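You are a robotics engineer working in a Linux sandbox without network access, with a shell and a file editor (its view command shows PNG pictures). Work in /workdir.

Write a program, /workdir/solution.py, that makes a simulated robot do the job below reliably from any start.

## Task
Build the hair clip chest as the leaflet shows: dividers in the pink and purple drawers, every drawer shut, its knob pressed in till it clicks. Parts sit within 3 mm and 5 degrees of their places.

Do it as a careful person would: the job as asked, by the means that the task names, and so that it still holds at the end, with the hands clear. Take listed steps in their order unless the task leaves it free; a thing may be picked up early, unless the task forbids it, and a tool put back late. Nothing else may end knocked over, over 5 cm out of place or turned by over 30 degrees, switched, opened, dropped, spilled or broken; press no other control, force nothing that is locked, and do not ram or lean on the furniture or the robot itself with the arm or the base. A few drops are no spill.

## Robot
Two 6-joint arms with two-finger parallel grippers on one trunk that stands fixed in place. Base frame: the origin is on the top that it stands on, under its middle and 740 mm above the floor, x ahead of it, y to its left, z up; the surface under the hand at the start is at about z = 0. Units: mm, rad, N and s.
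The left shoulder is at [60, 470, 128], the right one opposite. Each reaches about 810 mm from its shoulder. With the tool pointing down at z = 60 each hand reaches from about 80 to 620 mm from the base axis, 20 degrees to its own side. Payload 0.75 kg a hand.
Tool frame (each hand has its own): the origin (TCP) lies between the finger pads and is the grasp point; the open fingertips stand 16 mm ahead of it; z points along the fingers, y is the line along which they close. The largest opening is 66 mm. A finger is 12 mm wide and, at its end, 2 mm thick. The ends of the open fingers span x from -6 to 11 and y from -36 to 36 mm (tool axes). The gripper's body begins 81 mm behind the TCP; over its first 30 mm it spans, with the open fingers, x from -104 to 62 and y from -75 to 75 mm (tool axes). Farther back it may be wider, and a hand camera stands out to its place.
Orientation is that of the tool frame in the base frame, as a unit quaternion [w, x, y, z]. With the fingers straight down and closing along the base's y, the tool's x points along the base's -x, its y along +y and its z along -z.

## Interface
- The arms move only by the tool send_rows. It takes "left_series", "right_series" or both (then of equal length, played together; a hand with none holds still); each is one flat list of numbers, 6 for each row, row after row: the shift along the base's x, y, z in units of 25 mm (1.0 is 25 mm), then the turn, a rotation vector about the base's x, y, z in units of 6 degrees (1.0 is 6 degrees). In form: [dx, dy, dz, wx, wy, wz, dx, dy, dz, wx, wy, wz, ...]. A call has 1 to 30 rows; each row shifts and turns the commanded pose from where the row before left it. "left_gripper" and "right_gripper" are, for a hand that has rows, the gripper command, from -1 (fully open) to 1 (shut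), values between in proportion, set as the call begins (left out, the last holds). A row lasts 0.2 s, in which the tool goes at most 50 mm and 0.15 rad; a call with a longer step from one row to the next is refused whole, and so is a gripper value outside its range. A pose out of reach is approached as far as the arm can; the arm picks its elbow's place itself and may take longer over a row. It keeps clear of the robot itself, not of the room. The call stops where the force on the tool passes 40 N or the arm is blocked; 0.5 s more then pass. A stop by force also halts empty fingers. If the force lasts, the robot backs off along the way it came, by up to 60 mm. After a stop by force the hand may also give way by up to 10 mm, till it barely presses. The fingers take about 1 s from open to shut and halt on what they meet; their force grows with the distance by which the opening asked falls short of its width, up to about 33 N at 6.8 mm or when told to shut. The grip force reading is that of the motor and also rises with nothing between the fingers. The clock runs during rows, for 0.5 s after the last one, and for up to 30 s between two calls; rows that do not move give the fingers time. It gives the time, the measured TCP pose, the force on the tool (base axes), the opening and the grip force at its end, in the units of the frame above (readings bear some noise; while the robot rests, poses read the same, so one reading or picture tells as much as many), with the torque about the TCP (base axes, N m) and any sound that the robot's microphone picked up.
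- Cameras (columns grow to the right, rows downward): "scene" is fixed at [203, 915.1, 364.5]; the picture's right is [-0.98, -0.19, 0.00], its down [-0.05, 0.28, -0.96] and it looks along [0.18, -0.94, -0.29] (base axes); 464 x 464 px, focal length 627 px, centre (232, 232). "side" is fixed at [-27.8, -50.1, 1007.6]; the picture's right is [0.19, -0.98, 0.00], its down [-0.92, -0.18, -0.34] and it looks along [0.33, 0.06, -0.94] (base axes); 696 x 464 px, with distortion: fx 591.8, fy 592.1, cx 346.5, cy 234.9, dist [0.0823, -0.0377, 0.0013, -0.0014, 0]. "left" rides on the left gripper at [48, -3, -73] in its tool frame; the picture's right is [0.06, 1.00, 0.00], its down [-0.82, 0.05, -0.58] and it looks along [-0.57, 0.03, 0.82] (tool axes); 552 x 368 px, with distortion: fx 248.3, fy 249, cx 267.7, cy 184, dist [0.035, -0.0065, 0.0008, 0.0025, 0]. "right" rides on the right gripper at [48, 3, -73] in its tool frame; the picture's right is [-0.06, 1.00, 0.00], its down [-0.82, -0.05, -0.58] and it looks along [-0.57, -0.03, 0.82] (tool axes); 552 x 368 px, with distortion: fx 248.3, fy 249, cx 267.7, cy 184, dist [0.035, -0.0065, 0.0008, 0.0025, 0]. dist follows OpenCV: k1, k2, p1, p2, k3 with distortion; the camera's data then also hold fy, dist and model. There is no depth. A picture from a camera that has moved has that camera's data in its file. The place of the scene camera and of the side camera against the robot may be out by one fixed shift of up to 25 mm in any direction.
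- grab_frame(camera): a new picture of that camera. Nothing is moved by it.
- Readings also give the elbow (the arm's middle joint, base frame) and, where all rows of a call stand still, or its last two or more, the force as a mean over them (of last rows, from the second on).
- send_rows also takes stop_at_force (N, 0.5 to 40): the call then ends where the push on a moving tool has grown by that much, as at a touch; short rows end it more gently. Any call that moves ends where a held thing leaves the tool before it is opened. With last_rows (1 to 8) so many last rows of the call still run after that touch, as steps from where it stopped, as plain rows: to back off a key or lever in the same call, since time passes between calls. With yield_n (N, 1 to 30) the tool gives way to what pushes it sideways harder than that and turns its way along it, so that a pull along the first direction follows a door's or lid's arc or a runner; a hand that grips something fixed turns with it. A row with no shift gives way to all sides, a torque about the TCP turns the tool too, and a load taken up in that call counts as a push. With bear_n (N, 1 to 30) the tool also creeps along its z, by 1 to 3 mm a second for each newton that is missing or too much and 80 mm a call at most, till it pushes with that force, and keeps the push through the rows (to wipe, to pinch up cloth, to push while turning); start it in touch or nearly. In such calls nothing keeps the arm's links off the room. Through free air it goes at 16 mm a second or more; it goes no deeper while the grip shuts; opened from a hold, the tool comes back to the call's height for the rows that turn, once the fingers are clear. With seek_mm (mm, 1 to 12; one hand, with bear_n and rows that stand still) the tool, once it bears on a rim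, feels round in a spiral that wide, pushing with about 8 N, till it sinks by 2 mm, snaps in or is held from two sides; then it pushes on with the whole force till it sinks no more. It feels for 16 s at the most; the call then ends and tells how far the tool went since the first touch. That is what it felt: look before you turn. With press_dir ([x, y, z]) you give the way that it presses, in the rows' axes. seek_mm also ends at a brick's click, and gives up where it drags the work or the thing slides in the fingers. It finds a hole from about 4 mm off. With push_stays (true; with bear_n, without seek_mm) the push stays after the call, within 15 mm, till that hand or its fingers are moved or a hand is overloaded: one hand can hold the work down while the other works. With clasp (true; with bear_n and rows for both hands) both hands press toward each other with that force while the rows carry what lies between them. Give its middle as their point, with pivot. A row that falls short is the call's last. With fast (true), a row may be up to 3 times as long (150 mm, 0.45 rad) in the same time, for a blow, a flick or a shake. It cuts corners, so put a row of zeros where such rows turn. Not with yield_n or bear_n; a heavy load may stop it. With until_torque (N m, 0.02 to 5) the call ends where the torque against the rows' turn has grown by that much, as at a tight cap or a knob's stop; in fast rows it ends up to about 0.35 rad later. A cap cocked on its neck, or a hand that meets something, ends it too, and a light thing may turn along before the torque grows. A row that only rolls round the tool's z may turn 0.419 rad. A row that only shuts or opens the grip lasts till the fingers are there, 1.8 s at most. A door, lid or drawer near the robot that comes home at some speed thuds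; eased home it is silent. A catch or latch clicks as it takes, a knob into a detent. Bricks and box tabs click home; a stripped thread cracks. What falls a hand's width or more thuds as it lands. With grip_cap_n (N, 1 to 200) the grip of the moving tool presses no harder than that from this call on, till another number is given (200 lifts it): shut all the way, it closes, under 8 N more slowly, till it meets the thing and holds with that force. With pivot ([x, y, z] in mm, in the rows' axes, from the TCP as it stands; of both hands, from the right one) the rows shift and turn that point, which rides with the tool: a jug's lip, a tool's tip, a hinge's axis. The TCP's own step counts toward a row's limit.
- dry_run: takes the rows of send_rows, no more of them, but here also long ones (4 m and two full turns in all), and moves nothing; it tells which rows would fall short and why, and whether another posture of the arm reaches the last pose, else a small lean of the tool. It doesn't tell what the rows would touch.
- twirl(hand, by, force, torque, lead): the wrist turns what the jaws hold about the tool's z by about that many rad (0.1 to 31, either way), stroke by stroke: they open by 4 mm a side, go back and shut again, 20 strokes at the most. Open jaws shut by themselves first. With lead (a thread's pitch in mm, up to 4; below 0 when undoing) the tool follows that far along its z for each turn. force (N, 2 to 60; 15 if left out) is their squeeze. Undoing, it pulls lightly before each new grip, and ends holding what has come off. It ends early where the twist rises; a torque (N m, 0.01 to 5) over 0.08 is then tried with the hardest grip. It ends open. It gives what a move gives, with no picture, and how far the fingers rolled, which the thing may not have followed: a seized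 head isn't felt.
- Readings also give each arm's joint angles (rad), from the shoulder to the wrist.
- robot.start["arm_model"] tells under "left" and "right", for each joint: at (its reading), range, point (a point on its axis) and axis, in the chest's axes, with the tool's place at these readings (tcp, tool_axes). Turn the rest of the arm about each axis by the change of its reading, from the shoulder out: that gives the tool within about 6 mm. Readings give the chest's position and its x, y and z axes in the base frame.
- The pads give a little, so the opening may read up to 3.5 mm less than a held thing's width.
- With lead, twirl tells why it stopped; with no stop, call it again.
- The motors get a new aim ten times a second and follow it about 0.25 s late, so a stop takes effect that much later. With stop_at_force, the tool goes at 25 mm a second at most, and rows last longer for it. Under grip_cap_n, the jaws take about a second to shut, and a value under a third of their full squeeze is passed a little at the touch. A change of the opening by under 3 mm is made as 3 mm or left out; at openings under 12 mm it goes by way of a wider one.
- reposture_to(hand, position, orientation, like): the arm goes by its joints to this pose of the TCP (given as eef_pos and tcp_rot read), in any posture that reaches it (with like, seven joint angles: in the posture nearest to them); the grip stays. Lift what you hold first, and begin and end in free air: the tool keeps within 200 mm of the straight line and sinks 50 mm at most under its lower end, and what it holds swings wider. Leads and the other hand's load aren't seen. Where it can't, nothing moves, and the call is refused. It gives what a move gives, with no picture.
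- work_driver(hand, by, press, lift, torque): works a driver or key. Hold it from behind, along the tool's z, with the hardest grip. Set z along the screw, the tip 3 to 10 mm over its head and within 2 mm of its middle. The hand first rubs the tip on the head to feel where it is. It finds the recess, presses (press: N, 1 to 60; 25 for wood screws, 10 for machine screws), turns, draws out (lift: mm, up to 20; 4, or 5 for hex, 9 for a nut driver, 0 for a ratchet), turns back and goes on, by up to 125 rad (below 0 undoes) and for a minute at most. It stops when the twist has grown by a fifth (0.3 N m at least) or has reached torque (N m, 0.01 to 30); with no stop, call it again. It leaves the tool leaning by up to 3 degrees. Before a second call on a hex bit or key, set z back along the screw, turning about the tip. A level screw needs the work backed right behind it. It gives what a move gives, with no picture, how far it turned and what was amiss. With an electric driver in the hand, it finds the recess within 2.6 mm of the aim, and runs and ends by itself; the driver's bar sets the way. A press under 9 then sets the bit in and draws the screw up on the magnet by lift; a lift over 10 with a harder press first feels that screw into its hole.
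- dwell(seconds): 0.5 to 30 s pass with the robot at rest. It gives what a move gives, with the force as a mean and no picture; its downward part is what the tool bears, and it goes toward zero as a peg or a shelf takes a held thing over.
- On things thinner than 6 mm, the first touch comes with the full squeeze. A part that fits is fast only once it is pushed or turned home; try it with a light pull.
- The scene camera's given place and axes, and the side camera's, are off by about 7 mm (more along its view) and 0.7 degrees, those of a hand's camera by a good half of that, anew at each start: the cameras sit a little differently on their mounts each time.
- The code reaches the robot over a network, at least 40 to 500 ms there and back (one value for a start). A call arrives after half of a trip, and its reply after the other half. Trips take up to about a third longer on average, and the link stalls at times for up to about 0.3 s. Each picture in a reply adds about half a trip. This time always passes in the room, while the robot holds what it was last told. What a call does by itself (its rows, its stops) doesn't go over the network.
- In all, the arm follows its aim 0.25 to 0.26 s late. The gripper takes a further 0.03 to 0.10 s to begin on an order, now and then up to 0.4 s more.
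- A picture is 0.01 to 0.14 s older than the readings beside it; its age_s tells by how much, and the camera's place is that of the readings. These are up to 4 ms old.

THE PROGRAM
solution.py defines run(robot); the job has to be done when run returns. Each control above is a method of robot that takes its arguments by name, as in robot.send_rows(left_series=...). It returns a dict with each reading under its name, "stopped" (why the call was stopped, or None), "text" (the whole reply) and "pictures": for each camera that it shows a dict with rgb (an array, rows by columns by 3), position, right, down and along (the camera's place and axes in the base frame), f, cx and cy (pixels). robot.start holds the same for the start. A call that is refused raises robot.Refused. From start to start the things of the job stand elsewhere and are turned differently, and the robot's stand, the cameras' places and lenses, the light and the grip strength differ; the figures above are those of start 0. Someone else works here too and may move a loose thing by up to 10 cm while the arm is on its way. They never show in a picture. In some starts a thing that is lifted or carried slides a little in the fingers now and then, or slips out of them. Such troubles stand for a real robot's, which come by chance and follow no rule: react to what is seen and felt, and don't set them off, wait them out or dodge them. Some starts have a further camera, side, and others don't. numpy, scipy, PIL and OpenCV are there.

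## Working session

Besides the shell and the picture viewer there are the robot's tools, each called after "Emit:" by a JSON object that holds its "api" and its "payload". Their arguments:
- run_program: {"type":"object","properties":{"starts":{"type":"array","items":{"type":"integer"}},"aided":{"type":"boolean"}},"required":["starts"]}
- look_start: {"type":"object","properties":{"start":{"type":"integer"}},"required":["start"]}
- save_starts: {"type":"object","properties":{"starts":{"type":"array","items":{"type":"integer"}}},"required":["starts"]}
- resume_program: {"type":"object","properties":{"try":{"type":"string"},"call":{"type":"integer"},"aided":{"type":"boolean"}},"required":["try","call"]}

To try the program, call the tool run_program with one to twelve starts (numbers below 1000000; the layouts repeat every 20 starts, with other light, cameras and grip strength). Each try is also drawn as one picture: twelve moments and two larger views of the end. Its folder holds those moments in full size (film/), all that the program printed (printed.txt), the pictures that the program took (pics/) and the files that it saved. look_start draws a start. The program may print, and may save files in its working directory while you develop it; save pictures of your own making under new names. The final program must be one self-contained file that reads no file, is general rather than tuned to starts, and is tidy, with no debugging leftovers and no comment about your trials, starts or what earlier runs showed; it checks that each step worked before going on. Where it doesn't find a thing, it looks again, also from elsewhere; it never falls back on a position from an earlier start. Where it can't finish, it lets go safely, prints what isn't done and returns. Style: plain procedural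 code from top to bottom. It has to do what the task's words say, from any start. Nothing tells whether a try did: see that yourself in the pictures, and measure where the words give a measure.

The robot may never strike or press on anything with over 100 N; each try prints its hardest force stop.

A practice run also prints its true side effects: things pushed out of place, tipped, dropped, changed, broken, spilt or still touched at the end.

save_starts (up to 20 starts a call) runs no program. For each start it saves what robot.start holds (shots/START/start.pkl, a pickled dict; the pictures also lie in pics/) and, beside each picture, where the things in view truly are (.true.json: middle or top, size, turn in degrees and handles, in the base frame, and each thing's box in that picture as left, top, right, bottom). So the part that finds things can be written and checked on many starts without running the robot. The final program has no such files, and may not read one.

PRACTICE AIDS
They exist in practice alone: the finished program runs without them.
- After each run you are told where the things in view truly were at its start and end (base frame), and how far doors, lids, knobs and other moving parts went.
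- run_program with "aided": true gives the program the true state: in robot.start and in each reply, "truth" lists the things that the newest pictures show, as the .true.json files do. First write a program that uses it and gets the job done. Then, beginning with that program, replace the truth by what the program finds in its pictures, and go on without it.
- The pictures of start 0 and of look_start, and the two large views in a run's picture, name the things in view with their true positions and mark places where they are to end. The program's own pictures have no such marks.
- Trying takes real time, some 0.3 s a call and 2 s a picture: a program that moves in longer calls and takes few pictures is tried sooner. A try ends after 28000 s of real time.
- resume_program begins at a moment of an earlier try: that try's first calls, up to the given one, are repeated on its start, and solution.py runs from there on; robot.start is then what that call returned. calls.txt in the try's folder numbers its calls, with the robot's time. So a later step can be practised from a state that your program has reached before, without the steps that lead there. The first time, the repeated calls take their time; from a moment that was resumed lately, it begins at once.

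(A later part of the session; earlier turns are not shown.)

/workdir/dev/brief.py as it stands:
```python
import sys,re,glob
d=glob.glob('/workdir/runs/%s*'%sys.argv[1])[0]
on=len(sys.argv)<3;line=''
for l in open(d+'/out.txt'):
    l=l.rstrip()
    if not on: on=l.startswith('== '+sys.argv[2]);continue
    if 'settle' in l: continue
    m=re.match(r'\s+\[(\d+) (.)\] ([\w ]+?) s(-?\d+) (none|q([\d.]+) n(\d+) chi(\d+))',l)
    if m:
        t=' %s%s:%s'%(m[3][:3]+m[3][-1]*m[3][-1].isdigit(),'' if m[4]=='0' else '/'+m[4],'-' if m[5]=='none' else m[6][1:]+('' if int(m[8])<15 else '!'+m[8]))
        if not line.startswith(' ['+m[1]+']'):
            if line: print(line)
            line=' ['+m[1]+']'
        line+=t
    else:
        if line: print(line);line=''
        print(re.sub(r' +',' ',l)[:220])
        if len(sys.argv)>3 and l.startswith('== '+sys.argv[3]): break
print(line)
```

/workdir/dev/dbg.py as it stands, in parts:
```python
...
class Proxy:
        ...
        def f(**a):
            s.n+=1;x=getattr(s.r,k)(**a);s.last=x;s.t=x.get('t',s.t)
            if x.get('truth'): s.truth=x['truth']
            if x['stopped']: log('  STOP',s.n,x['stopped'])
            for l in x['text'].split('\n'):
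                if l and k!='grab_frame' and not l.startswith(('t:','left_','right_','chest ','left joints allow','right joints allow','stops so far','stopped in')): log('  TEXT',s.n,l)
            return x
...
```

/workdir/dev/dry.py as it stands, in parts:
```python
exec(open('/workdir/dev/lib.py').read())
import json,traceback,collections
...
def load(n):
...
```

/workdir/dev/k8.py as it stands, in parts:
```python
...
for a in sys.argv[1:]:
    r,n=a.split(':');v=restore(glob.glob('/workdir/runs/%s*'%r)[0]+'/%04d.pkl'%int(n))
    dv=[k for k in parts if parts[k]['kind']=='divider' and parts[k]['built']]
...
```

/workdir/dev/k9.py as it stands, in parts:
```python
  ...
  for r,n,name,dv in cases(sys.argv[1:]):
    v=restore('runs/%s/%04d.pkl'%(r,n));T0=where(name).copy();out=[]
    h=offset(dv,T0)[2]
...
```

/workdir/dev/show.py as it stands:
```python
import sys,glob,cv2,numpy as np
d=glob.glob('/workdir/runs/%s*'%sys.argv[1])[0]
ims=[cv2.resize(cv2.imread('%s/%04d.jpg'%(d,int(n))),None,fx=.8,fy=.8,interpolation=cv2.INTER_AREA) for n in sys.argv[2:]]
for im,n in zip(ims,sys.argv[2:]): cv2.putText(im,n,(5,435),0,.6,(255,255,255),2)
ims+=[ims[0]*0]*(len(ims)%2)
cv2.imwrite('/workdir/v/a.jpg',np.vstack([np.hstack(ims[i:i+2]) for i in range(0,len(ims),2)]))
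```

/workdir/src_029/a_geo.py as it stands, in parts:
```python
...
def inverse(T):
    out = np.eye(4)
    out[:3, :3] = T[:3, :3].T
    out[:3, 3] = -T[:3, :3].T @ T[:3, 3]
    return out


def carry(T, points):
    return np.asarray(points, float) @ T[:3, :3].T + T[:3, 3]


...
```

```bash
cd /workdir && python3 dev/brief.py 037_start49 35 36 | head -75; python3 dev/brief.py 037_start49 35 36 | tail -42
```

```text
 [645] kno3/-1:.86 kno5/-1:.78
 [648] kno5:.89
 [651] kno5:.79
 pick miss knob 5 [-3.4 -2.54 2.39 0.73 -0.44 -0.35]
 [662] tie2:.92 pin2:.85 pin2/3:.69!17 kno5:.71
 [664] tie2:.85 pin2:.87 pin2/3:.88 kno5:.49 kno5/3:.49 kno5/9:.42!56
 before [-0.16 0.71 3.69] [ 0.01 -0.08 0.07] [0. 0. 0.]
 push 0 [ 1.86 -0.9 -0.75] 0.14822206310617503
 push 4 [ 1.1 -0.11 -2.05] 0.14822206310617503
 push 8 [ 0.44 0.01 -3.22] 0.14822206310617503
 push 12 [ 0.2 0.16 -3.41] 0.14822206310617503
 push 16 [-0.07 0.47 -3.43] 0.14822206310617503
 push 20 [-0.05 0.65 -3.59] 0.14822206310617503
 push 24 [-0.26 0.96 -4.43] 0.14822206310617503
 push 28 [-0.23 1.06 -5.76] 0.14822206310617503
 push 32 [-0.23 1.86 -7.12] 0.14822206310617503
 pushed 32 [-0.23 1.86 -7.12]
 [681] tie2:.28!39 tie2/3:.52!161 tie2/9:.50!900 pin2:.75 pin2/3:.75!15 kno5:.63
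 before [-1.37 0.6 1.51] [-0.12 0.12 0.21] [0. 0. 0.]
 push 0 [ 1.03 -0.4 -1.86] 0.7034171433504639
 push 4 [ 0.03 -0.07 -3.87] 0.7034171433504639
 push 8 [ 0.05 0.14 -3.92] 0.7034171433504639
 push 12 [-0.26 0.28 -4.07] 0.7034171433504639
 push 16 [-0.79 0.06 -4.25] 0.7034171433504639
 push 20 [-2.26 0.11 -6.63] 0.7034171433504639
 push 24 [-3.37 0.35 -7.28] 0.7034171433504639
 push 28 [-4. 0.75 -8.18] 0.7034171433504639
 push 32 [-4.53 1.01 -9.08] 0.7034171433504639
 pushed 32 [-4.53 1.01 -9.08]
 [698] tie2:.39!101 tie2/3:- tie2/9:- pin2:.48 pin2/3:- pin2/9:- kno5:.10 kno5/3:.44!212 kno5/9:.36!184
 before [-0.5 0.87 2.42] [-0.08 -0.26 -0.24] [0.7 0. 0. ]
 push 0 [ 3.35 -1.13 -1.06] 3.872768274959526e-07
 push 4 [ 1.57 -2.25 -6.76] 3.872768274959526e-07
 push 8 [ 0.82 -2.6 -9.28] 3.872768274959526e-07
 push 12 [ 0.62 -2.47 -9.41] 3.872768274959526e-07
 push 16 [ 0.5 -2.4 -9.58] 3.872768274959526e-07
 push 20 [ 0.27 -2.36 -9.66] 3.872768274959526e-07
 push 24 [-0.16 -2.22 -9.74] 3.872768274959526e-07
 push 28 [ -1. -1.54 -10.46] 3.872768274959526e-07
 push 32 [ -1.73 -1.2 -11.58] 3.872768274959526e-07
 pushed 32 [ -1.73 -1.2 -11.58]
 [715] tie2:.22!110 tie2/3:- tie2/9:- pin2:.21!43 pin2/3:- pin2/9:- kno5:.07 kno5/3:.22!35 kno5/9:.36!131
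 before [-0.94 -0.46 3.34] [-0.02 -0.1 -0.23] [-0.7 0. 0. ]
 push 0 [-1.44 0.09 -2.63] 2.2737367544323206e-13
 push 4 [-3.82 -1.72 -9.66] 2.2737367544323206e-13
 push 8 [ -4.75 -1.88 -11.51] 2.2737367544323206e-13
 pushed 8 [ -4.75 -1.88 -11.51]
 [726] tie2:.24!76 tie2/3:- tie2/9:- pin2:.19 pin2/3:- pin2/9:- kno5:.06 kno5/3:.06 kno5/9:.07
 before [-0.61 1.16 2.68] [-0.08 0.24 0.04] [0. 0.7 0. ]
 push 0 [ 0.43 0.33 -2.09] 0.0
 push 4 [-2.12 -1.17 -9.47] 0.0
 push 8 [ -2.55 -1.54 -11.15] 0.0
 pushed 8 [ -2.55 -1.54 -11.15]
 [737] tie2:.22!73 tie2/3:- tie2/9:- pin2:.20 pin2/3:- pin2/9:- kno5:.06 kno5/3:.58!248 kno5/9:.63!183
 moved knob 5 2
 before [-0.41 -0.02 2.76] [ 0.23 -0.43 -0.18] [ 0. -0.7 0. ]
 push 0 [ 1.24 -1.5 -3.04] 0.0
 push 4 [-0.39 -2.48 -8.89] 0.0
 push 8 [-0.56 -2.25 -9.03] 0.0
 push 12 [-1.02 -2.43 -8.98] 0.0
 push 16 [-1.66 -1.78 -9.26] 0.0
 push 20 [-2.29 -1.86 -9.46] 0.0
 push 24 [-2.8 -2.12 -9.74] 0.0
 push 28 [-2.89 -2.09 -9.94] 0.0
 push 32 [ -3.53 -1.55 -10.49] 0.0
 pushed 32 [ -3.53 -1.55 -10.49]
 [754] tie2:.18!19 tie2/3:- tie2/9:- pin2:.28!20 pin2/3:.47!44 pin2/9:.42!106 kno5:.70!15
 before [0.88 0.29 2.53] [ 0.21 -0.02 -0.23] [0.7 0.7 0. ]
 push 0 [-0.02 0.94 -2.94] 0.0
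 push 4 [ -2.65 -0.42 -10.23] 0.0
 push 8 [ -3.11 -0.93 -12.14] 0.0
 pushed 8 [ -3.11 -0.93 -12.14]
 [764] tie2:.56!70 tie2/3:- tie2/9:- pin2:.60!107 pin2/3:.61!32 pin2/9:.64!32
 moved pink 2 2
 [764] kno5:.73
TROUBLE knob 5 does not click
 STOP 1083 stopped in row 8 (left hand): the force on the tool passed its limit at 41 N (the readings are from after the stop); the commanded pose is now the measured one
 [1086] tie2:.87 pin2:.81 pin2/3:.81 kno5:.08 kno5/3:.66!200 kno5/9:.77!122
 moved knob 5 2
 [1088] tie2:.86 pin2:.83 pin2/3:.83 kno5:.73
 before [ 0.46 -0.36 2.44] [ 0.18 0.11 -0.55] [0. 0. 0.]
 push 0 [ 0.48 -0.95 -2.26] 0.0
 push 4 [ 0.19 -0.22 -3.38] 0.0
 push 8 [ 0.02 -0.16 -3.7 ] 0.0
 push 12 [ 0.03 0.29 -5.31] 0.0
 push 16 [-0.59 0.47 -5.98] 0.0
 push 20 [-1.26 0.9 -7.15] 0.0
 push 24 [-2.05 1.27 -8.37] 0.0
 push 28 [ -2.86 1.58 -10.04] 0.0
 push 32 [ -3.63 1.79 -11.48] 0.0
 pushed 32 [ -3.63 1.79 -11.48]
 [1105] tie2:.87!35
 moved tier 2 0.5
 [1105] pin2:.78!16 pin2/3:.79!17 kno5:.63
 before [-0.4 0.56 2.04] [0.14 0.15 0.24] [0. 0. 0.]
 push 0 [-0.23 0.36 -0.15] 0.0
 STOP 1112 stopped in row 3 (left hand): the held thing left the tool; the commanded pose is now the measured one
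TROUBLE stopped in row 3 (left hand): the held thing left the tool; the commanded pose is now the measured one
 [1119] kno3/-1:.65
 [1121] kno3:.44 kno3/3:.47 kno3/9:.44
 [1124] kno3:.42 kno3/3:.44 kno3/9:.42
 [1126] kno3:.48 kno3/3:.48 kno3/9:.48
 pick miss knob 3 [-0.41 -0.57 0.55 -0.09 -0.02 -0.16]
 [1133] tie2:.81 pin2:.74!54 pin2/3:.70!35
 moved pink 2 16
 [1133] kno3:.31 kno3/3:.32 kno3/9:.41!407
 [1135] tie2:.81 pin2:.76 pin2/3:.65!27 kno3:.34 kno3/3:.03 kno3/9:.61!371
 moved knob 3 16
 before [-0.86 0.99 2.23] [-0.3 0.31 0.14] [0. 0. 0.]
 push 0 [ 0.26 -0.42 -1.91] 0.0
 push 4 [-0.06 -0.64 -3.2 ] 0.0
 push 8 [-1.63 -0.09 -4.67] 0.0
 TEXT 1144 heard: snap
 pushed 12 [-2.44 0.18 -7.22]
 TEXT 1146 heard: thud
== 36 put_knob knob 3 at call 1146 t=2011 cpu=80
```

```bash
cd /workdir && python3 dev/show.py 037_start49 645 648 651 662 664 681 1088 1133 && python3 dev/brief.py 037_start56 27 29 | head -60; grep -n "^==\|TROUBLE\|STOP" runs/037_start56/out.txt | sed -n '27,70p' | cut -c1-170
```

```text
 [499] top:.86
 held [ 7. -1.55 -2.47 0.01 0.01 -0. ] [-5.0, -2.1, 21.5]
 [506] kno1/-1:.95 kno3/-1:.93 kno4/-1:.86 kno5/-1:.87 kno6/-1:.90
 [509] kno1:.78
 [512] kno1:.77
 pick miss knob 1 [-0.44 -0.42 0.56 0.21 -0.31 0.09]
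 [523] bas:.90 pur2:.72 pur2/3:.76 kno1:.64
 [525] bas:.87 pur2:.77 pur2/3:.76 kno1:.46 kno1/3:.50 kno1/9:.42
 before [-0.82 1.08 1.36] [ 0. -0.02 -0.16] [0. 0. 0.]
 push 0 [ 2.28 -1.78 0.46] 0.6317805534014838
 push 4 [ 2.13 -1.72 0.39] 0.6317805534014838
 push 8 [ 1.72 -1.95 0.43] 0.6317805534014838
 pushed 8 [ 1.72 -1.95 0.43]
 [536] bas:.91 pur2:.78 pur2/3:.78 kno1:.43 kno1/3:.47 kno1/9:.05
 before [ 1.41 -0.39 2.45] [-0.15 -0.06 0.31] [0. 0. 0.]
 push 0 [ 0.63 -0.05 0.73] 0.04497037433128526
 push 4 [0.52 0.27 0.54] 0.04497037433128526
 push 8 [0.17 0.43 0.41] 0.04497037433128526
 pushed 8 [0.17 0.43 0.41]
 [547] bas:.88 pur2:.87 pur2/3:.87 kno1:.48 kno1/3:.52 kno1/9:.54!195
 before [-1.41 1.01 1.74] [-0.18 0.14 0.21] [0.7 0. 0. ]
 push 0 [-0.32 3.13 0.25] 0.2580805719649675
 push 4 [-0.47 3.2 0.21] 0.2580805719649675
 push 8 [-0.75 3.06 0.26] 0.2580805719649675
 pushed 8 [-0.75 3.06 0.26]
 [558] bas:.89 pur2:.81 pur2/3:.81 kno1:.38 kno1/3:.36 kno1/9:.12
 before [-1.13 0.59 3.41] [-0.16 -0.02 0.17] [-0.7 0. 0. ]
 push 0 [-0.86 2.08 0.45] 0.09395499103590055
 push 4 [-1.1 2.03 0.2 ] 0.09395499103590055
 push 8 [-1.35 1.96 0.29] 0.09395499103590055
 pushed 8 [-1.35 1.96 0.29]
 [569] bas:.87 pur2:.81 pur2/3:.81 kno1:.53 kno1/3:.52 kno1/9:.52
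 before [-0.01 0.36 2.3 ] [-0.21 0.15 0.28] [0. 0.7 0. ]
 push 0 [0.95 1.28 0.58] 0.10372434233346439
 push 4 [0.72 1.07 0.47] 0.10372434233346439
 push 8 [0.4 1.06 0.35] 0.10372434233346439
 pushed 8 [0.4 1.06 0.35]
 [579] bas:.92 pur2:.79 pur2/3:.83 kno1:.29 kno1/3:.38 kno1/9:.05
 before [-0.4 -0.82 2.39] [-0.02 0.07 0.04] [ 0. -0.7 0. ]
 push 0 [0.39 0.45 0.81] 0.05849955837766174
 push 4 [-0.09 0.2 0.53] 0.05849955837766174
 push 8 [-0.51 0.33 0.61] 0.05849955837766174
 pushed 8 [-0.51 0.33 0.61]
 [590] bas:.87 pur2:.77 pur2/3:.79 kno1:.41 kno1/3:.45 kno1/9:.05!19
 before [-0.01 1.48 1.82] [ 0.06 -0.01 -0.06] [0.7 0.7 0. ]
 push 0 [2.26 0.7 0.33] 0.13790239935633508
 push 4 [2.2 1.07 0.32] 0.13790239935633508
 push 8 [1.7 0.98 0.46] 0.13790239935633508
 pushed 8 [1.7 0.98 0.46]
 [601] bas:.88 pur2:.79!17 pur2/3:.79!17 kno1:.41 kno1/3:.46 kno1/9:.46
 before [-0.96 -0.36 2.44] [0.38 0. 0.17] [-0.7 -0.7 0. ]
 push 0 [-0.42 0.15 0.19] 0.3114525111664648
 push 4 [-0.42 0.22 0.21] 0.3114525111664648
 push 8 [-0.67 0.26 0.18] 0.3114525111664648
 pushed 8 [-0.67 0.26 0.18]
 [609] bas:.88 pur2:.89 pur2/3:.88 kno1:.49 kno1/3:.53 kno1/9:.55
 before [ 0.14 -0.67 2.26] [-0.05 -0.07 -0.06] [ 0.7 -0.7 0. ]
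 push 0 [ 2.6 -0.81 0.76] 0.11274481651258839
 push 4 [ 2.24 -1.17 0.72] 0.11274481651258839
 push 8 [ 1.99 -1.14 0.63] 0.11274481651258839
534:== 26 put_on top at call 493 t=972 cpu=48
538:== 27 check_on None at call 496 t=977 cpu=48
780:TROUBLE knob 1 does not click
1003:TROUBLE knob 1 does not click
1037:== 28 put_knob knob 3 at call 865 t=1556 cpu=66
1041:== 29 check_knob None at call 868 t=1562 cpu=66
1113:== 30 put_knob knob 1 at call 932 t=1671 cpu=71
1117:== 31 check_knob None at call 935 t=1676 cpu=72
1161:== 32 put_knob knob 5 at call 977 t=1754 cpu=75
1165:== 33 check_knob None at call 980 t=1760 cpu=75
1210:== 34 put_knob knob 2 at call 1023 t=1838 cpu=79
1214:== 35 check_knob None at call 1026 t=1843 cpu=79
1346:== 36 put_knob knob 4 at call 1124 t=1999 cpu=85
1350:== 37 check_knob None at call 1127 t=2005 cpu=85
1378:== 38 put_knob knob 6 at call 1161 t=2069 cpu=88
1382:== 39 check_knob None at call 1164 t=2074 cpu=89
1383:== 40 clear_hands None at call 1169 t=2092 cpu=89Exception ignored on flushing sys.stdout:
BrokenPipeError: [Errno 32] Broken pipe
```

View /workdir/v/a.jpg

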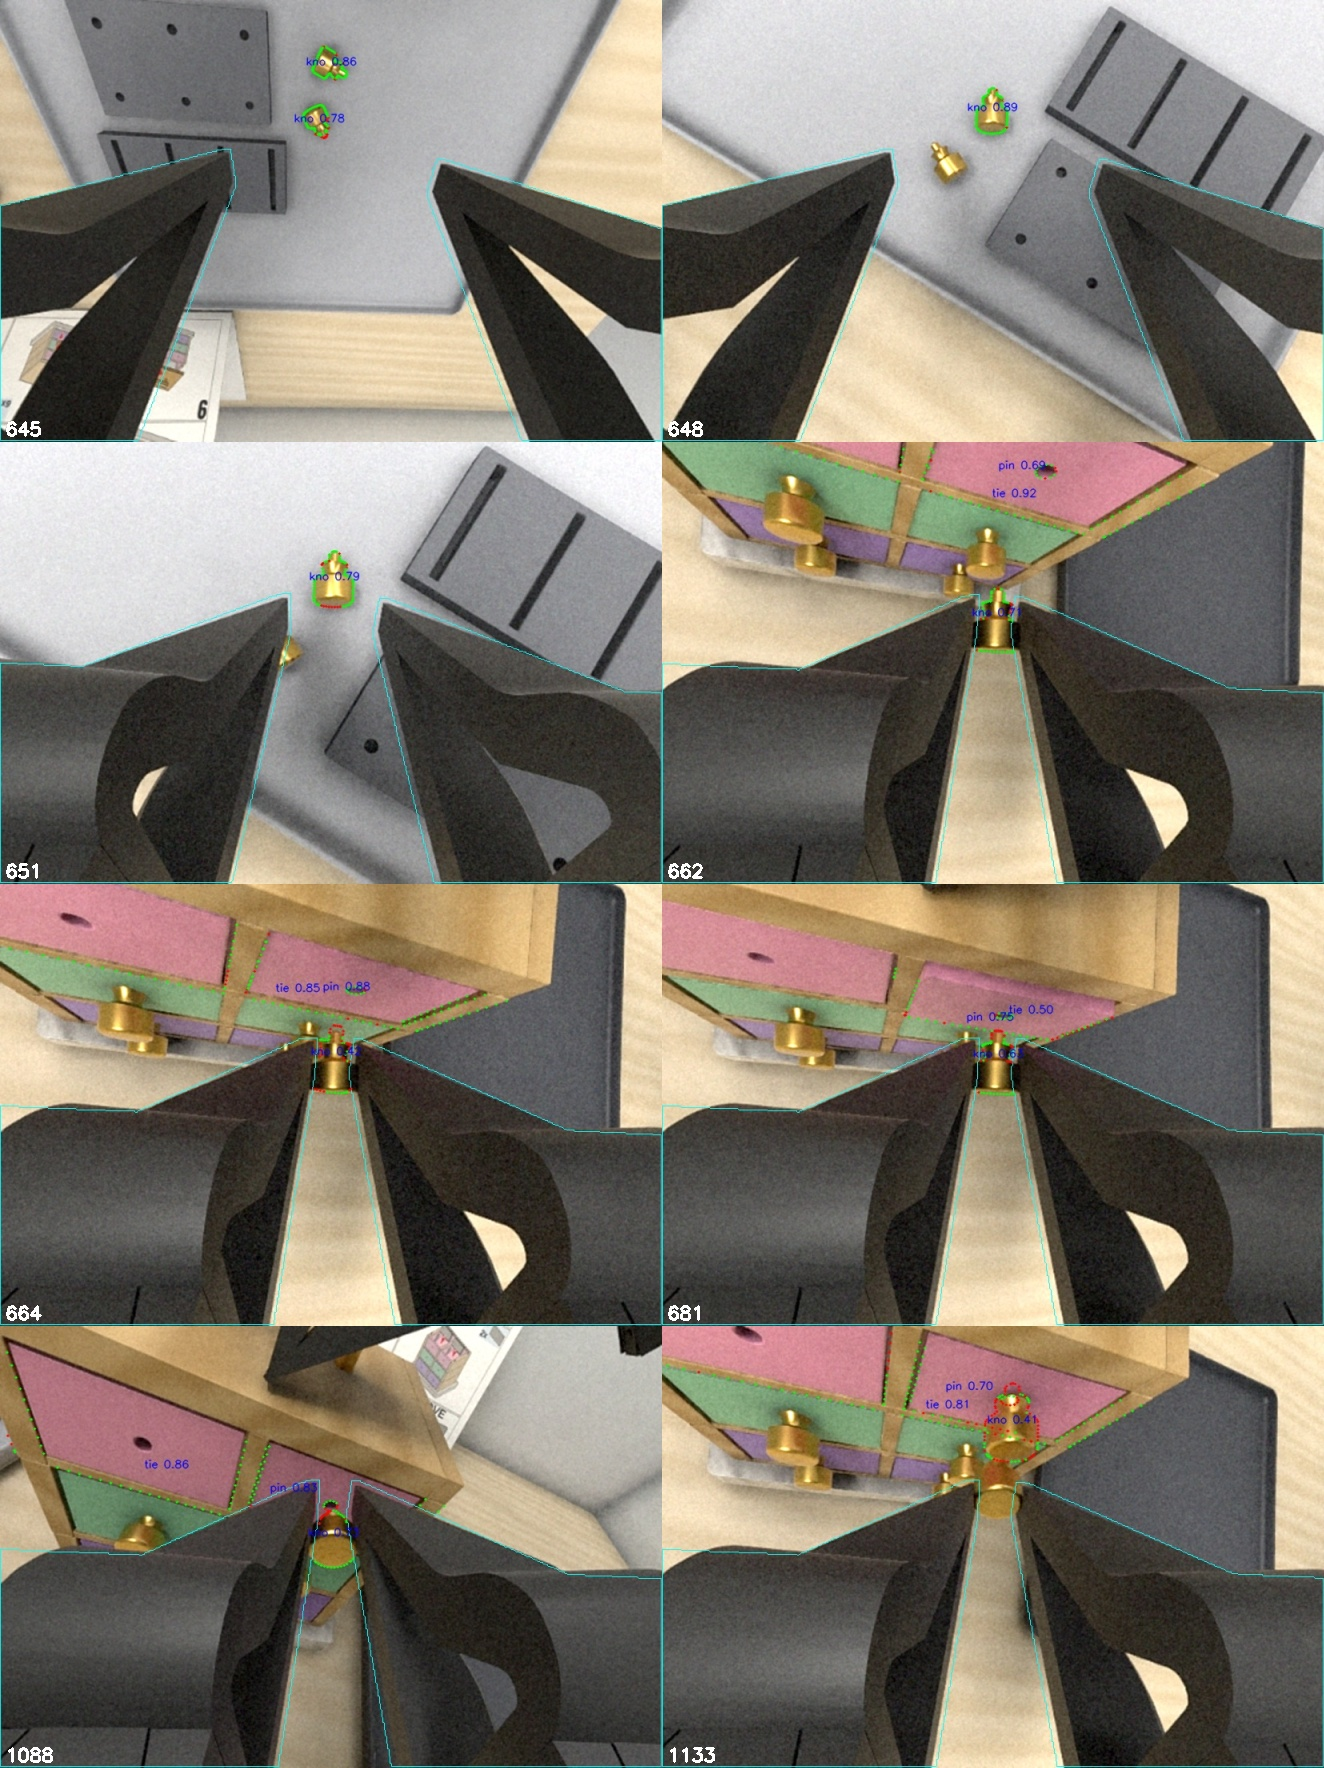

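```bash
cd /workdir && cat dev/lib.py; cat > dev/k10.py <<'E'
exec(open('/workdir/dev/lib.py').read())
import re
for run in sys.argv[1:]:
    d='/workdir/runs/'+run
    lines=open(d+'/out.txt').read().split('\n');last=None;tries=0;first=None;pm=''
    for l in lines:
        m=re.match(r'\s+\[(\d+) l\] (knob \d)',l)
        if m: last=(int(m[1]),m[2])
        if 'pick miss knob' in l: pm=l.split('[')[1];tries=0
        if l.startswith('  before') and last:
            tries+=1
            if tries==1: first=last
            cur=last
        if l.startswith('  pushed'): f=l
        if (l.startswith('== ') and 'put_knob' in l) or 'does not click' in l:
            out=''
            for n,name in (first,cur):
                try: D=pickle.load(open(d+'/%04d.pkl'%n,'rb'))
                except Exception: continue
                P=D['parts'][name]['pose'];a=P[:3,2]
                tips=carry(inverse(P),[(8.5,0,16),(-2.4,0,16)])[:,2]
                out+=' | %d head%s tilt %.0f yaw %.0f tips %s w%.1f'%(n,carry(P,(0,0,16)).round(1),np.degrees(np.arctan2(a[0],-a[2])),np.degrees(np.arcsin(a[1])),tips.round(1),D['arms']['left']['width'])
            print(run[-2:],'FAIL' if 'click' in l else 'ok  ',tries,re.sub(' +',' ',f[8:11]+out));tries=0
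E
python3 dev/k10.py 037_start49 037_start56 037_start51 037_start44 037_start57
```

```text
import glob
for _f in sorted(glob.glob('/workdir/src/[a-y]_*.py'))+['/workdir/dev/dbg.py']: exec(compile(open(_f).read(),_f,'exec'))
def restore(path):
    d=pickle.load(open(path,'rb'))
    for a,k in((arms,'arms'),(parts,'parts'),(belief,'belief')): a.clear();a.update(d[k])
    return make_view(d['pic']['hand'],d['pic'])
49 ok   2  8 | 488 head[ 3.2 0.1 12.3] tilt -44 yaw 0 tips [ 9.7 17.2] w13.7 | 499 head[ 3.3 0. 12.2] tilt -44 yaw 0 tips [ 9.7 17.2] w13.7
49 ok   1  8 | 532 head[ 2.4 0.1 12.7] tilt -45 yaw -0 tips [ 9.3 17. ] w13.7 | 532 head[ 2.4 0.1 12.7] tilt -45 yaw -0 tips [ 9.3 17. ] w13.7
49 ok   4  12 | 566 head[ 2.4 0. 12.1] tilt -45 yaw -0 tips [ 9. 16.7] w13.7 | 595 head[ 2.7 0.2 11.7] tilt -45 yaw 1 tips [ 8.8 16.6] w13.7
49 ok   1  12 | 627 head[ 3.3 0. 11.7] tilt -44 yaw -0 tips [ 9.3 16.9] w13.7 | 627 head[ 3.3 0. 11.7] tilt -44 yaw -0 tips [ 9.3 16.9] w13.7
49 FAIL 14  32 | 664 head[-2.5 0.2 12.5] tilt -53 yaw -0 tips [ 5.2 13.8] w13.7 | 862 head[-9.4 0.5 13.7] tilt -31 yaw -1 tips [ 4.8 10.5] w13.7
49 FAIL 14  32 | 887 head[-9.2 0.4 12.6] tilt -30 yaw -1 tips [4.2 9.7] w13.7 | 1065 head[-10.2 0.5 14. ] tilt -29 yaw -1 tips [ 5.2 10.5] w13.7
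49 ok   1  12 | 1135 head[ 2.5 0. 12.8] tilt -52 yaw 0 tips [ 9.3 17.9] w13.7 | 1135 head[ 2.5 0. 12.8] tilt -52 yaw 0 tips [ 9.3 17.9] w13.7
56 FAIL 14  8 | 525 head[ 2.8 -0. 12.8] tilt -44 yaw 0 tips [ 9.7 17.2] w13.3 | 664 head[ 3.4 0. 10.8] tilt -47 yaw 1 tips [ 8.7 16.7] w13.5
56 FAIL 14  8 | 682 head[ 3.5 0.1 10.5] tilt -48 yaw 1 tips [ 8.6 16.6] w13.5 | 817 head[ 3.3 0. 10.5] tilt -48 yaw 1 tips [ 8.5 16.5] w13.5
56 ok   1  8 | 855 head[ 3. -0. 12.1] tilt -44 yaw 0 tips [ 9.3 17. ] w13.7 | 855 head[ 3. -0. 12.1] tilt -44 yaw 0 tips [ 9.3 17. ] w13.7
56 ok   4  8 | 889 head[ 3.1 -0.1 11.9] tilt -44 yaw -0 tips [ 9.3 16.9] w13.5 | 922 head[ 3.2 -0.2 12. ] tilt -45 yaw -1 tips [ 9.4 17.1] w13.5
56 ok   2  12 | 955 head[ 3.6 -0.1 12.1] tilt -46 yaw -1 tips [ 9.7 17.5] w13.5 | 966 head[ 3.5 -0.1 12.1] tilt -46 yaw -1 tips [ 9.7 17.5] w13.7
56 ok   2  8 | 1002 head[ 3.1 -0.2 12.5] tilt -45 yaw -0 tips [ 9.7 17.4] w13.5 | 1013 head[ 3.1 -0.2 12.4] tilt -44 yaw -1 tips [ 9.7 17.3] w13.5
56 ok   8  12 | 1045 head[ 3.2 0. 12.2] tilt -45 yaw 0 tips [ 9.6 17.3] w13.5 | 1116 head[ 3.5 -0.1 12.3] tilt -47 yaw -1 tips [ 9.8 17.8] w13.5
56 ok   1  12 | 1151 head[ 4.3 -0.1 13.6] tilt -53 yaw 0 tips [11.2 19.9] w13.5 | 1151 head[ 4.3 -0.1 13.6] tilt -53 yaw 0 tips [11.2 19.9] w13.5
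51 ok   2  12 | 562 head[ 3.5 -0. 11.9] tilt -44 yaw -1 tips [ 9.6 17.2] w13.3 | 573 head[ 3.6 -0.1 11.9] tilt -44 yaw -1 tips [ 9.6 17.2] w13.3
51 ok   1  8 | 607 head[ 3.4 -0.1 12.5] tilt -43 yaw -1 tips [10. 17.5] w13.3 | 607 head[ 3.4 -0.1 12.5] tilt -43 yaw -1 tips [10. 17.5] w13.3
51 ok   2  8 | 638 head[ 3.1 -0.1 11.8] tilt -45 yaw -0 tips [ 9.2 16.9] w13.3 | 649 head[ 3.1 0. 11.7] tilt -44 yaw -0 tips [ 9.2 16.8] w13.3
51 ok   1  8 | 685 head[ 3.1 -0.2 12.8] tilt -44 yaw 0 tips [ 9.9 17.5] w13.3 | 685 head[ 3.1 -0.2 12.8] tilt -44 yaw 0 tips [ 9.9 17.5] w13.3
51 ok   4  12 | 718 head[ 3.8 -0. 11.4] tilt -45 yaw -1 tips [ 9.4 17.1] w13.3 | 751 head[ 4. 0. 11.1] tilt -45 yaw -1 tips [ 9.4 17.2] w13.3
51 ok   1  12 | 786 head[ 2.6 -0.1 12. ] tilt -45 yaw -0 tips [ 9. 16.7] w13.3 | 786 head[ 2.6 -0.1 12. ] tilt -45 yaw -0 tips [ 9. 16.7] w13.3
44 ok   1  8 | 493 head[ 3. 0.1 13. ] tilt -44 yaw 1 tips [10. 17.6] w13.6 | 493 head[ 3. 0.1 13. ] tilt -44 yaw 1 tips [10. 17.6] w13.6
44 ok   4  8 | 527 head[ 3.3 0. 12.2] tilt -45 yaw 0 tips [ 9.6 17.3] w13.6 | 555 head[ 3.5 -0.1 12. ] tilt -45 yaw -1 tips [ 9.7 17.4] w13.6
44 ok   8  8 | 586 head[ 3.6 -0.1 11.1] tilt -45 yaw -1 tips [ 9.1 16.8] w13.6 | 661 head[4.2 0.1 9.9] tilt -46 yaw -0 tips [ 8.7 16.4] w13.6
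44 ok   1  8 | 695 head[ 3.1 0.1 11.9] tilt -43 yaw 0 tips [ 9.3 16.8] w13.6 | 695 head[ 3.1 0.1 11.9] tilt -43 yaw 0 tips [ 9.3 16.8] w13.6
44 ok   1  12 | 729 head[ 3.1 0.1 11.4] tilt -46 yaw 0 tips [ 8.9 16.7] w13.6 | 729 head[ 3.1 0.1 11.4] tilt -46 yaw 0 tips [ 8.9 16.7] w13.6
44 ok   2  8 | 764 head[ 3.2 0. 12. ] tilt -45 yaw 0 tips [ 9.4 17.1] w13.6 | 775 head[ 2.6 -0.2 11.9] tilt -46 yaw -1 tips [ 8.9 16.8] w13.6
57 ok   1  8 | 552 head[ 3.6 -0.2 12.5] tilt -44 yaw 0 tips [10. 17.6] w13.6 | 552 head[ 3.6 -0.2 12.5] tilt -44 yaw 0 tips [10. 17.6] w13.6
57 ok   2  12 | 585 head[ 3.6 -0.2 12.1] tilt -44 yaw -0 tips [ 9.8 17.4] w13.6 | 596 head[ 3.7 -0.3 12.1] tilt -44 yaw -0 tips [ 9.8 17.4] w13.6
57 ok   1  12 | 630 head[ 3.5 -0.3 11.7] tilt -44 yaw -0 tips [ 9.5 17.1] w13.6 | 630 head[ 3.5 -0.3 11.7] tilt -44 yaw -0 tips [ 9.5 17.1] w13.6
57 ok   1  12 | 663 head[ 3.7 -0.3 12.8] tilt -45 yaw 0 tips [10.3 18. ] w13.6 | 663 head[ 3.7 -0.3 12.8] tilt -45 yaw 0 tips [10.3 18. ] w13.6
57 ok   1  12 | 698 head[ 3.9 -0.2 12.3] tilt -44 yaw 0 tips [10.1 17.7] w13.6 | 698 head[ 3.9 -0.2 12.3] tilt -44 yaw 0 tips [10.1 17.7] w13.6
57 ok   1  16 | 731 head[ 3.5 -0.4 13. ] tilt -44 yaw 1 tips [10.4 18. ] w13.6 | 731 head[ 3.5 -0.4 13. ] tilt -44 yaw 1 tips [10.4 18. ] w13.6
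```

```bash
cd /workdir && python3 dev/show.py 037_start56 506 512 523 525 536 569
```

```text
(no output)
```

View /workdir/v/a.jpg

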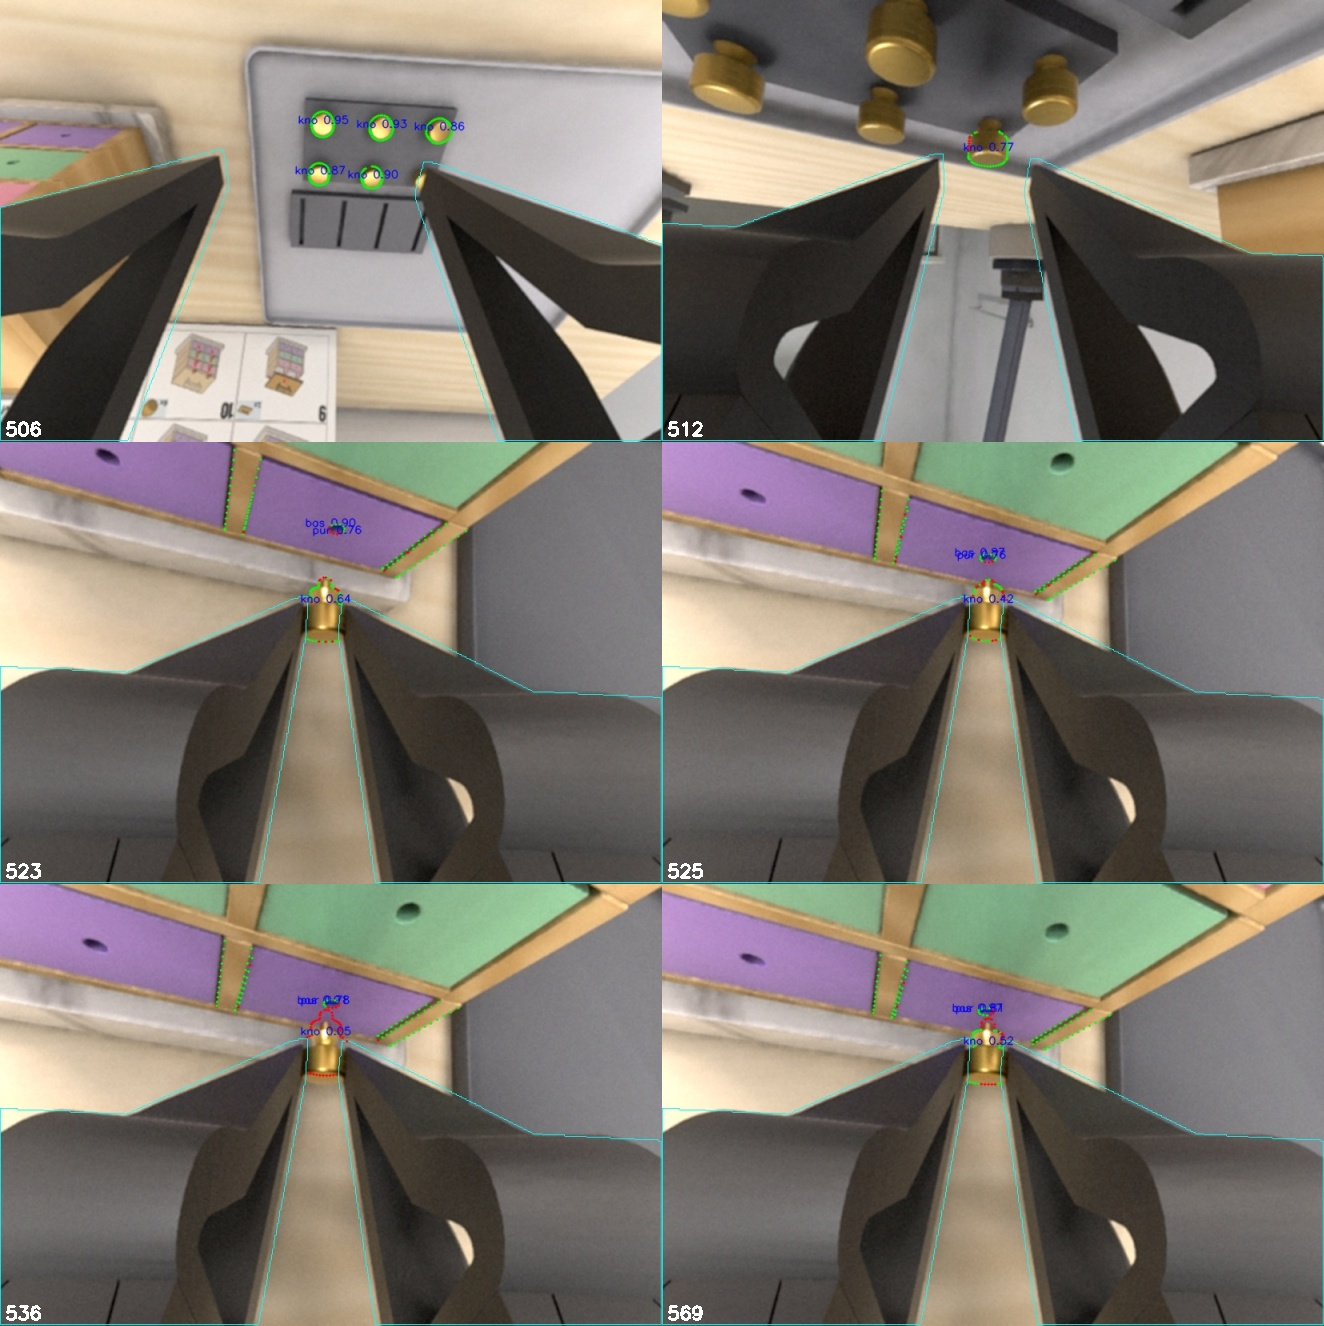

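```bash
cd /workdir && grep -l "seek_mm" -r dev src_029 runs/*/solution.py 2>/dev/null | head; ls dev; ls runs/037_start56 | grep -v "^0\|^1\|^cp"; python3 dev/brief.py 037_start56 27 28 | grep "push 8\|before" | awk '{printf "%s ", $0} NR%2==0{print ""}' | cut -c1-110 | head -32
```

```text
dev/x4.py
runs/030_start17/solution.py
__pycache__
an2.py
an3.py
an4.py
an5.py
an_move.py
brief.py
bund.py
cal1.pkl
cal1.py
cal2.py
col1.py
dbg.py
dry.py
dry.sh
fing1.py
fing2.pkl
fing2.py
fing3.py
fit1.pkl
fit1.py
fit2.pkl
fit2.py
fit2d.pkl
fit2t.pkl
fr1.py
fr2.py
fr3.py
fr4.py
fr5.py
fr6.py
k1.py
k10.py
k2.py
k3.py
k4.py
k5.py
k6.py
k7.py
k8.py
k9.py
lib.py
mk.sh
mshow.py
p1.py
p2.py
p3.py
p4.py
p5.py
p6.py
plot.py
rect1.py
rib.py
rib2.pkl
rib2.py
rib3.py
s1.py
s2.py
s3.py
s4.py
s5.py
show.py
t.py
t_move.py
t_move2.py
tv1.py
v0.py
x1.py
x2.py
x3.py
x4.py
x5.py
zoom.py
calls.txt
film
film.png
out.txt
pics
printed.txt
solution.py
 before [-0.82 1.08 1.36] [ 0. -0.02 -0.16] [0. 0. 0.]  push 8 [ 1.72 -1.95 0.43] 0.6317805534014838 
 before [ 1.41 -0.39 2.45] [-0.15 -0.06 0.31] [0. 0. 0.]  push 8 [0.17 0.43 0.41] 0.04497037433128526 
 before [-1.41 1.01 1.74] [-0.18 0.14 0.21] [0.7 0. 0. ]  push 8 [-0.75 3.06 0.26] 0.2580805719649675 
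 before [-1.13 0.59 3.41] [-0.16 -0.02 0.17] [-0.7 0. 0. ]  push 8 [-1.35 1.96 0.29] 0.09395499103590055 
 before [-0.01 0.36 2.3 ] [-0.21 0.15 0.28] [0. 0.7 0. ]  push 8 [0.4 1.06 0.35] 0.10372434233346439 
 before [-0.4 -0.82 2.39] [-0.02 0.07 0.04] [ 0. -0.7 0. ]  push 8 [-0.51 0.33 0.61] 0.05849955837766174 
 before [-0.01 1.48 1.82] [ 0.06 -0.01 -0.06] [0.7 0.7 0. ]  push 8 [1.7 0.98 0.46] 0.13790239935633508 
 before [-0.96 -0.36 2.44] [0.38 0. 0.17] [-0.7 -0.7 0. ]  push 8 [-0.67 0.26 0.18] 0.3114525111664648 
 before [ 0.14 -0.67 2.26] [-0.05 -0.07 -0.06] [ 0.7 -0.7 0. ]  push 8 [ 1.99 -1.14 0.63] 0.11274481651258839 
 before [-0.43 0.67 2.77] [-0.23 -0.11 0.03] [-0.7 0.7 0. ]  push 8 [-0.06 1.2 0.69] 0.1727454008374707 
 before [0.03 1.94 2.08] [-0.28 0.22 0.78] [1.4 0. 0. ]  push 8 [ 3.1 -1.66 0.86] 0.12532994501913208 
 before [-1.74 0.29 2.82] [-0.11 -0.12 -0.48] [-1.4 0. 0. ]  push 8 [-1.5 0.93 0.63] 0.37506469097479567 
 before [-0.29 1.81 2.11] [ 0.07 -0.05 0.06] [0. 1.4 0. ]  push 8 [0.53 1.95 0.77] 0.05495885998425365 
 before [-0.97 -0.3 2.05] [-0.39 0.22 0.74] [ 0. -1.4 0. ]  push 8 [ 1.07 -1.03 0.99] 0.1446731039548581 
 before [-0.32 0.85 2.6 ] [0.04 0.19 0.28] [0. 0. 0.]  push 8 [ 3.65 -2.21 0.77] 0.0 
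 before [-0.4 1.14 2.77] [ 0.01 -0.09 0.62] [0. 0. 0.]  push 8 [2.03 0.71 0.94] 0.0 
 before [0.81 0.14 2.76] [ 0.23 0.03 -0.12] [0.7 0. 0. ]  push 8 [1.64 0.65 1. ] 0.0 
 before [-1.46 0.69 2.16] [-0.22 0.03 -0.09] [-0.7 0. 0. ]  push 8 [-1.16 1.89 0.97] 0.17678138437844382 
 before [-0.56 1.3 1.92] [ 0.11 -0.33 0.36] [0. 0.7 0. ]  push 8 [-0.22 1.98 0.94] 0.056773924965057176 
 before [-0.14 -0.42 2.18] [ 0.33 0.1 -0.03] [ 0. -0.7 0. ]  push 8 [-0.36 -0.01 0.81] 0.0 
 before [0.73 0.49 2.46] [-0.25 -0.02 -0.02] [0.7 0.7 0. ]  push 8 [1.77 0.9 0.95] 0.0 
 before [-1.73 0.62 1.48] [-0.26 0.03 0.46] [-0.7 -0.7 0. ]  push 8 [ 0.15 -2.38 1.08] 0.004634759278019374 
 before [ 0.23 -0.23 2.54] [ 0.36 -0.22 -0.14] [ 0.7 -0.7 0. ]  push 8 [0.21 0.77 0.98] 0.11163734806393677 
 before [-1.09 1.09 2.25] [0.18 0.22 0.07] [-0.7 0.7 0. ]  push 8 [-1.55 1.83 1.09] 0.08863885885477885 
 before [ 1.66 -0.32 2.64] [-0.14 -0.24 -0.33] [1.4 0. 0. ]  push 8 [1.72 0.61 1.19] 0.09550551503201632 
 before [-2.22 0.47 2.07] [-0.23 0.05 -0.2 ] [-1.4 0. 0. ]  push 8 [-0.58 1.34 1.16] 0.20151123861433007 
 before [-1.18 1.93 3.08] [-0.32 0.15 0.28] [0. 1.4 0. ]  push 8 [-1.15 3.48 0.83] 0.1648507878440455 
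 before [-0.03 -1.54 2.93] [-0.07 -0.08 -0.03] [ 0. -1.4 0. ]  push 8 [0.91 0.29 0.9 ] 0.04077330866715556 
 before [-1.26 2.06 1.79] [0.26 0.23 0.41] [0. 0. 0.] 
```

```bash
cd /workdir && cat dev/x4.py; python3 dev/brief.py 030_start17 | cut -c1-260 | head -60
```

```text
def watch_pose(T,azimuth,lean,distance):
    return T@spin(Z,-azimuth)@spin(Z,180)@spin(Y,-lean)@DOWN@pose(-PAD)@shift(x=18,z=-distance)
def run(robot):
    robot=resume(robot,'/workdir/runs/029_start17/cp_9.pk')
    hand,storey='left','base';seat=shift(z=STOREY+PLINTH)
    at=lambda z:where(storey)@seat@shift(z=z)
    name=fetch(robot,hand,'tier',grasps((0,0,STOREY-14),(90,),(0,10,20,30)),(0,),30,at(0))
    travel(robot,hand,holding(name,at(28)))
    sight_all(robot,hand,name)
    move(robot,hand,holding(name,at(10)),pace=6)
    settle(robot,hand,holding(name,at(9)),0.45,carry(parts[name]['pose'],(0,0,0)))
    sight_all(robot,hand,name)
    rep=lambda s:log(s,offset(name,at(0)),turn_of(inverse(at(0))@where(name))*57.3)
    rep('blind')
    keepstate=pickle.dumps((arms,parts,belief))
    for az,lean,d in ((-15,60,150),(55,60,170)):
        W=watch_pose(at(5),az,lean,d)
        gap=np.linalg.norm(carry(W,np.vstack([BODY,*finger_points(FINGER_HULLS[0],66)]))[:,None]-carry(tool('left'),BODY),axis=2).min()
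        log('watch',az,W[:3,3],strain('right',W),gap)
        if strain('right',W)==np.inf or gap<30: continue
        travel(robot,'right',W@shift(z=-50))
        move(robot,'right',W)
        log(sight_all(robot,'right',storey,name));rep('seen')
        if az<0: move(robot,'right',W@shift(z=-50));travel(robot,'right',PARK['right'])
    checkpoint(robot,'w')
    point=carry(parts[name]['pose'],(0,0,0))
    for k,(dx,dy) in enumerate(((0,0),(2,0),(0,2),(-2,-2),(0,0),(2,0),(0,2),(-2,-2))):
        move(robot,hand,holding(name,at(10)@shift(dx,dy)),pace=4)
        settle(robot,hand,holding(name,at(8.5)@shift(dx,dy)),0.45,point)
        rep('try %d'%k)
        press(robot,hand,holding(name,at(8.5)@shift(dx,dy)),holding(name,at(2)@shift(dx,dy)))
        rep(' pressed')
        if offset(name,at(0))[2]>3.5:
            if k<4:
                s=np.arange(1,49)
                ring=[holding(name,at(1.5)@shift(dx+(1+r/14)*np.cos(r*np.pi/4),dy+(1+r/14)*np.sin(r*np.pi/4))) for r in s]
                for j in range(0,48,8):
                    press(robot,hand,*ring[max(j-1,0):j+8],pace=3);rep(' spiral %d'%j)
                    if offset(name,at(0))[2]<3.5: break
            else:
                r=robot.send_rows(left_series=[0.]*6*2,bear_n=8,seek_mm=5,press_dir=[0,0,-1]);take_readings(r);rep(' seek')
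                take_readings(robot.send_rows(left_series=[0,0,.2,0,0,0]*6));take_command(robot,hand);rep(' up')
                continue
        here=offset(name,at(0))
        press(robot,hand,holding(name,at(here[2])@shift(*here[:2])),holding(name,at(-3)@shift(*here[:2])));rep(' home')
        sight_all(robot,'right',storey,name);rep(' home seen')
        here=offset(name,at(0))
        press(robot,hand,holding(name,at(-2)@shift(*here[:2])),holding(name,at(12)@shift(*here[:2])));rep(' lifted')
        sight_all(robot,'right',storey,name)
 [169] tie1/-1:.93 tie2/-1:.94
 [171] tie1:.91
 [174] tie1:.87
 pick miss tier 1 [ 0.43 0.12 0.04 -0.16 0.02 -0.06]
 [181] tie1:.90
 [188] tie1:.89
blind [ 0.67 -0.21 9.86] [ 0.22 -0.13 -0. ]
watch -15 [ 318.72 -182.32 131.39] 0.0 80.54790763159811
 [192] bas:.78 tie1:.74!28
 moved tier 1 1
[True, True]
seen [0.9 4.12 9.87] [-0.08 0.22 0.44]
watch 55 [155.63 -95.76 141.99] 0.0 49.4654205805692
 [198] bas:.69 tie1:.73
[True, True]
seen [1.49 4.36 9.82] [ 0.09 -0.04 0.34]
== w at call 198 t=362 cpu=2
try 0 [0.37 0.24 8.93] [0.09 0.05 0.02]
 pressed [0.17 0.09 5.3 ] [ 0.13 -0.01 -0.02]
 spiral 0 [ 1.61 -0.47 5.92] [ 0.19 -0.22 -0.3 ]
 spiral 8 [ 3.35 -0.22 7.55] [ 0.18 -0.44 -0.19]
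 spiral 16 [2.03 0.02 5.78] [ 0.21 -0.22 -0.28]
 spiral 24 [2.94 0.06 5.9 ] [ 0.26 -0.31 -0.36]
 spiral 32 [ 5.06 -0.47 5.96] [ 0.13 -0.52 -0.3 ]
 spiral 40 [ 6.36 -0.27 6.09] [ 0.11 -0.46 -0.15]
 home [7.08 1.15 4.04] [ 0.49 -0.73 -0.15]
 [213] bas:.72 tie1:.73!60
 moved tier 1 0
 home seen [7.27 1.14 3.98] [-0.04 -1.7 -0.34]
 lifted [ 8.75 2.04 24.77] [ 0.67 -1.21 -0.03]
 [215] bas:.60 tie1:.73
try 1 [1.69 0.15 8.4 ] [ 0.01 -0.15 -0.02]
 pressed [2.24 0.51 6.39] [ 0.15 -0.33 -0.03]
 spiral 0 [3.48 0.23 6.06] [ 0.09 -0.45 0.13]
 spiral 8 [3.55 1.68 7.24] [ 0.13 -0.46 0.24]
 spiral 16 [4.35 1.44 6.21] [ 0.1 -0.25 0.23]
 spiral 24 [3.65 0.82 6.89] [ 0.17 -0.42 0.17]
 spiral 32 [6.52 0.04 5.88] [ 0. -0.41 0.12]
 spiral 40 [6.01 0.27 6.32] [ 0.15 -0.37 0.12]
 home [6. 1.59 3.2 ] [ 0.31 -0.5 0.01]
 [230] bas:.70 tie1:.72!157 tie1/3:.72!168
 moved tier 1 1
 home seen [6.74 1.12 3.36] [-0.27 -2.32 -0.42]
 lifted [ 6.46 1.98 25.25] [ 0.64 -1.37 0.18]
 [232] bas:.59 bas/3:.58 bas/9:.59 tie1:.70!123
 moved tier 1 1
try 2 [-0.01 1.9 8.86] [ 0.16 -0.35 0.08]
 pressed [0.5 1.57 5.63] [ 0.15 -0.25 -0.45]
 spiral 0 [1.58 1.64 6.08] [ 0.13 -0.46 -0.34]
 spiral 8 [0.92 1.51 5.83] [-0.15 -0.08 -0.26]
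 spiral 16 [4.01 2.74 5.61] [ 0.2 -0.58 -0.03]
 spiral 24 [1.58 1.49 5.88] [-0.02 -0.2 -0.14]
 spiral 32 [6.02 1.97 4.34] [ 0.24 -0.68 -0.24]
 spiral 40 [1.97 1.46 5.59] [ 0.02 0.17 -0.18]
 home [ 1.34 1.19 -0.37] [ 0.12 0.1 -0.07]
 [247] bas:.68 tie1:.72!30
 moved tier 1 0
 home seen [0.53 0.43 0.37] [-0.49 0.02 -0.01]
 lifted [ 0.49 -0.18 12.14] [-0.15 -0.33 -0.05]
 [249] bas:.68 tie1:.75!76
```

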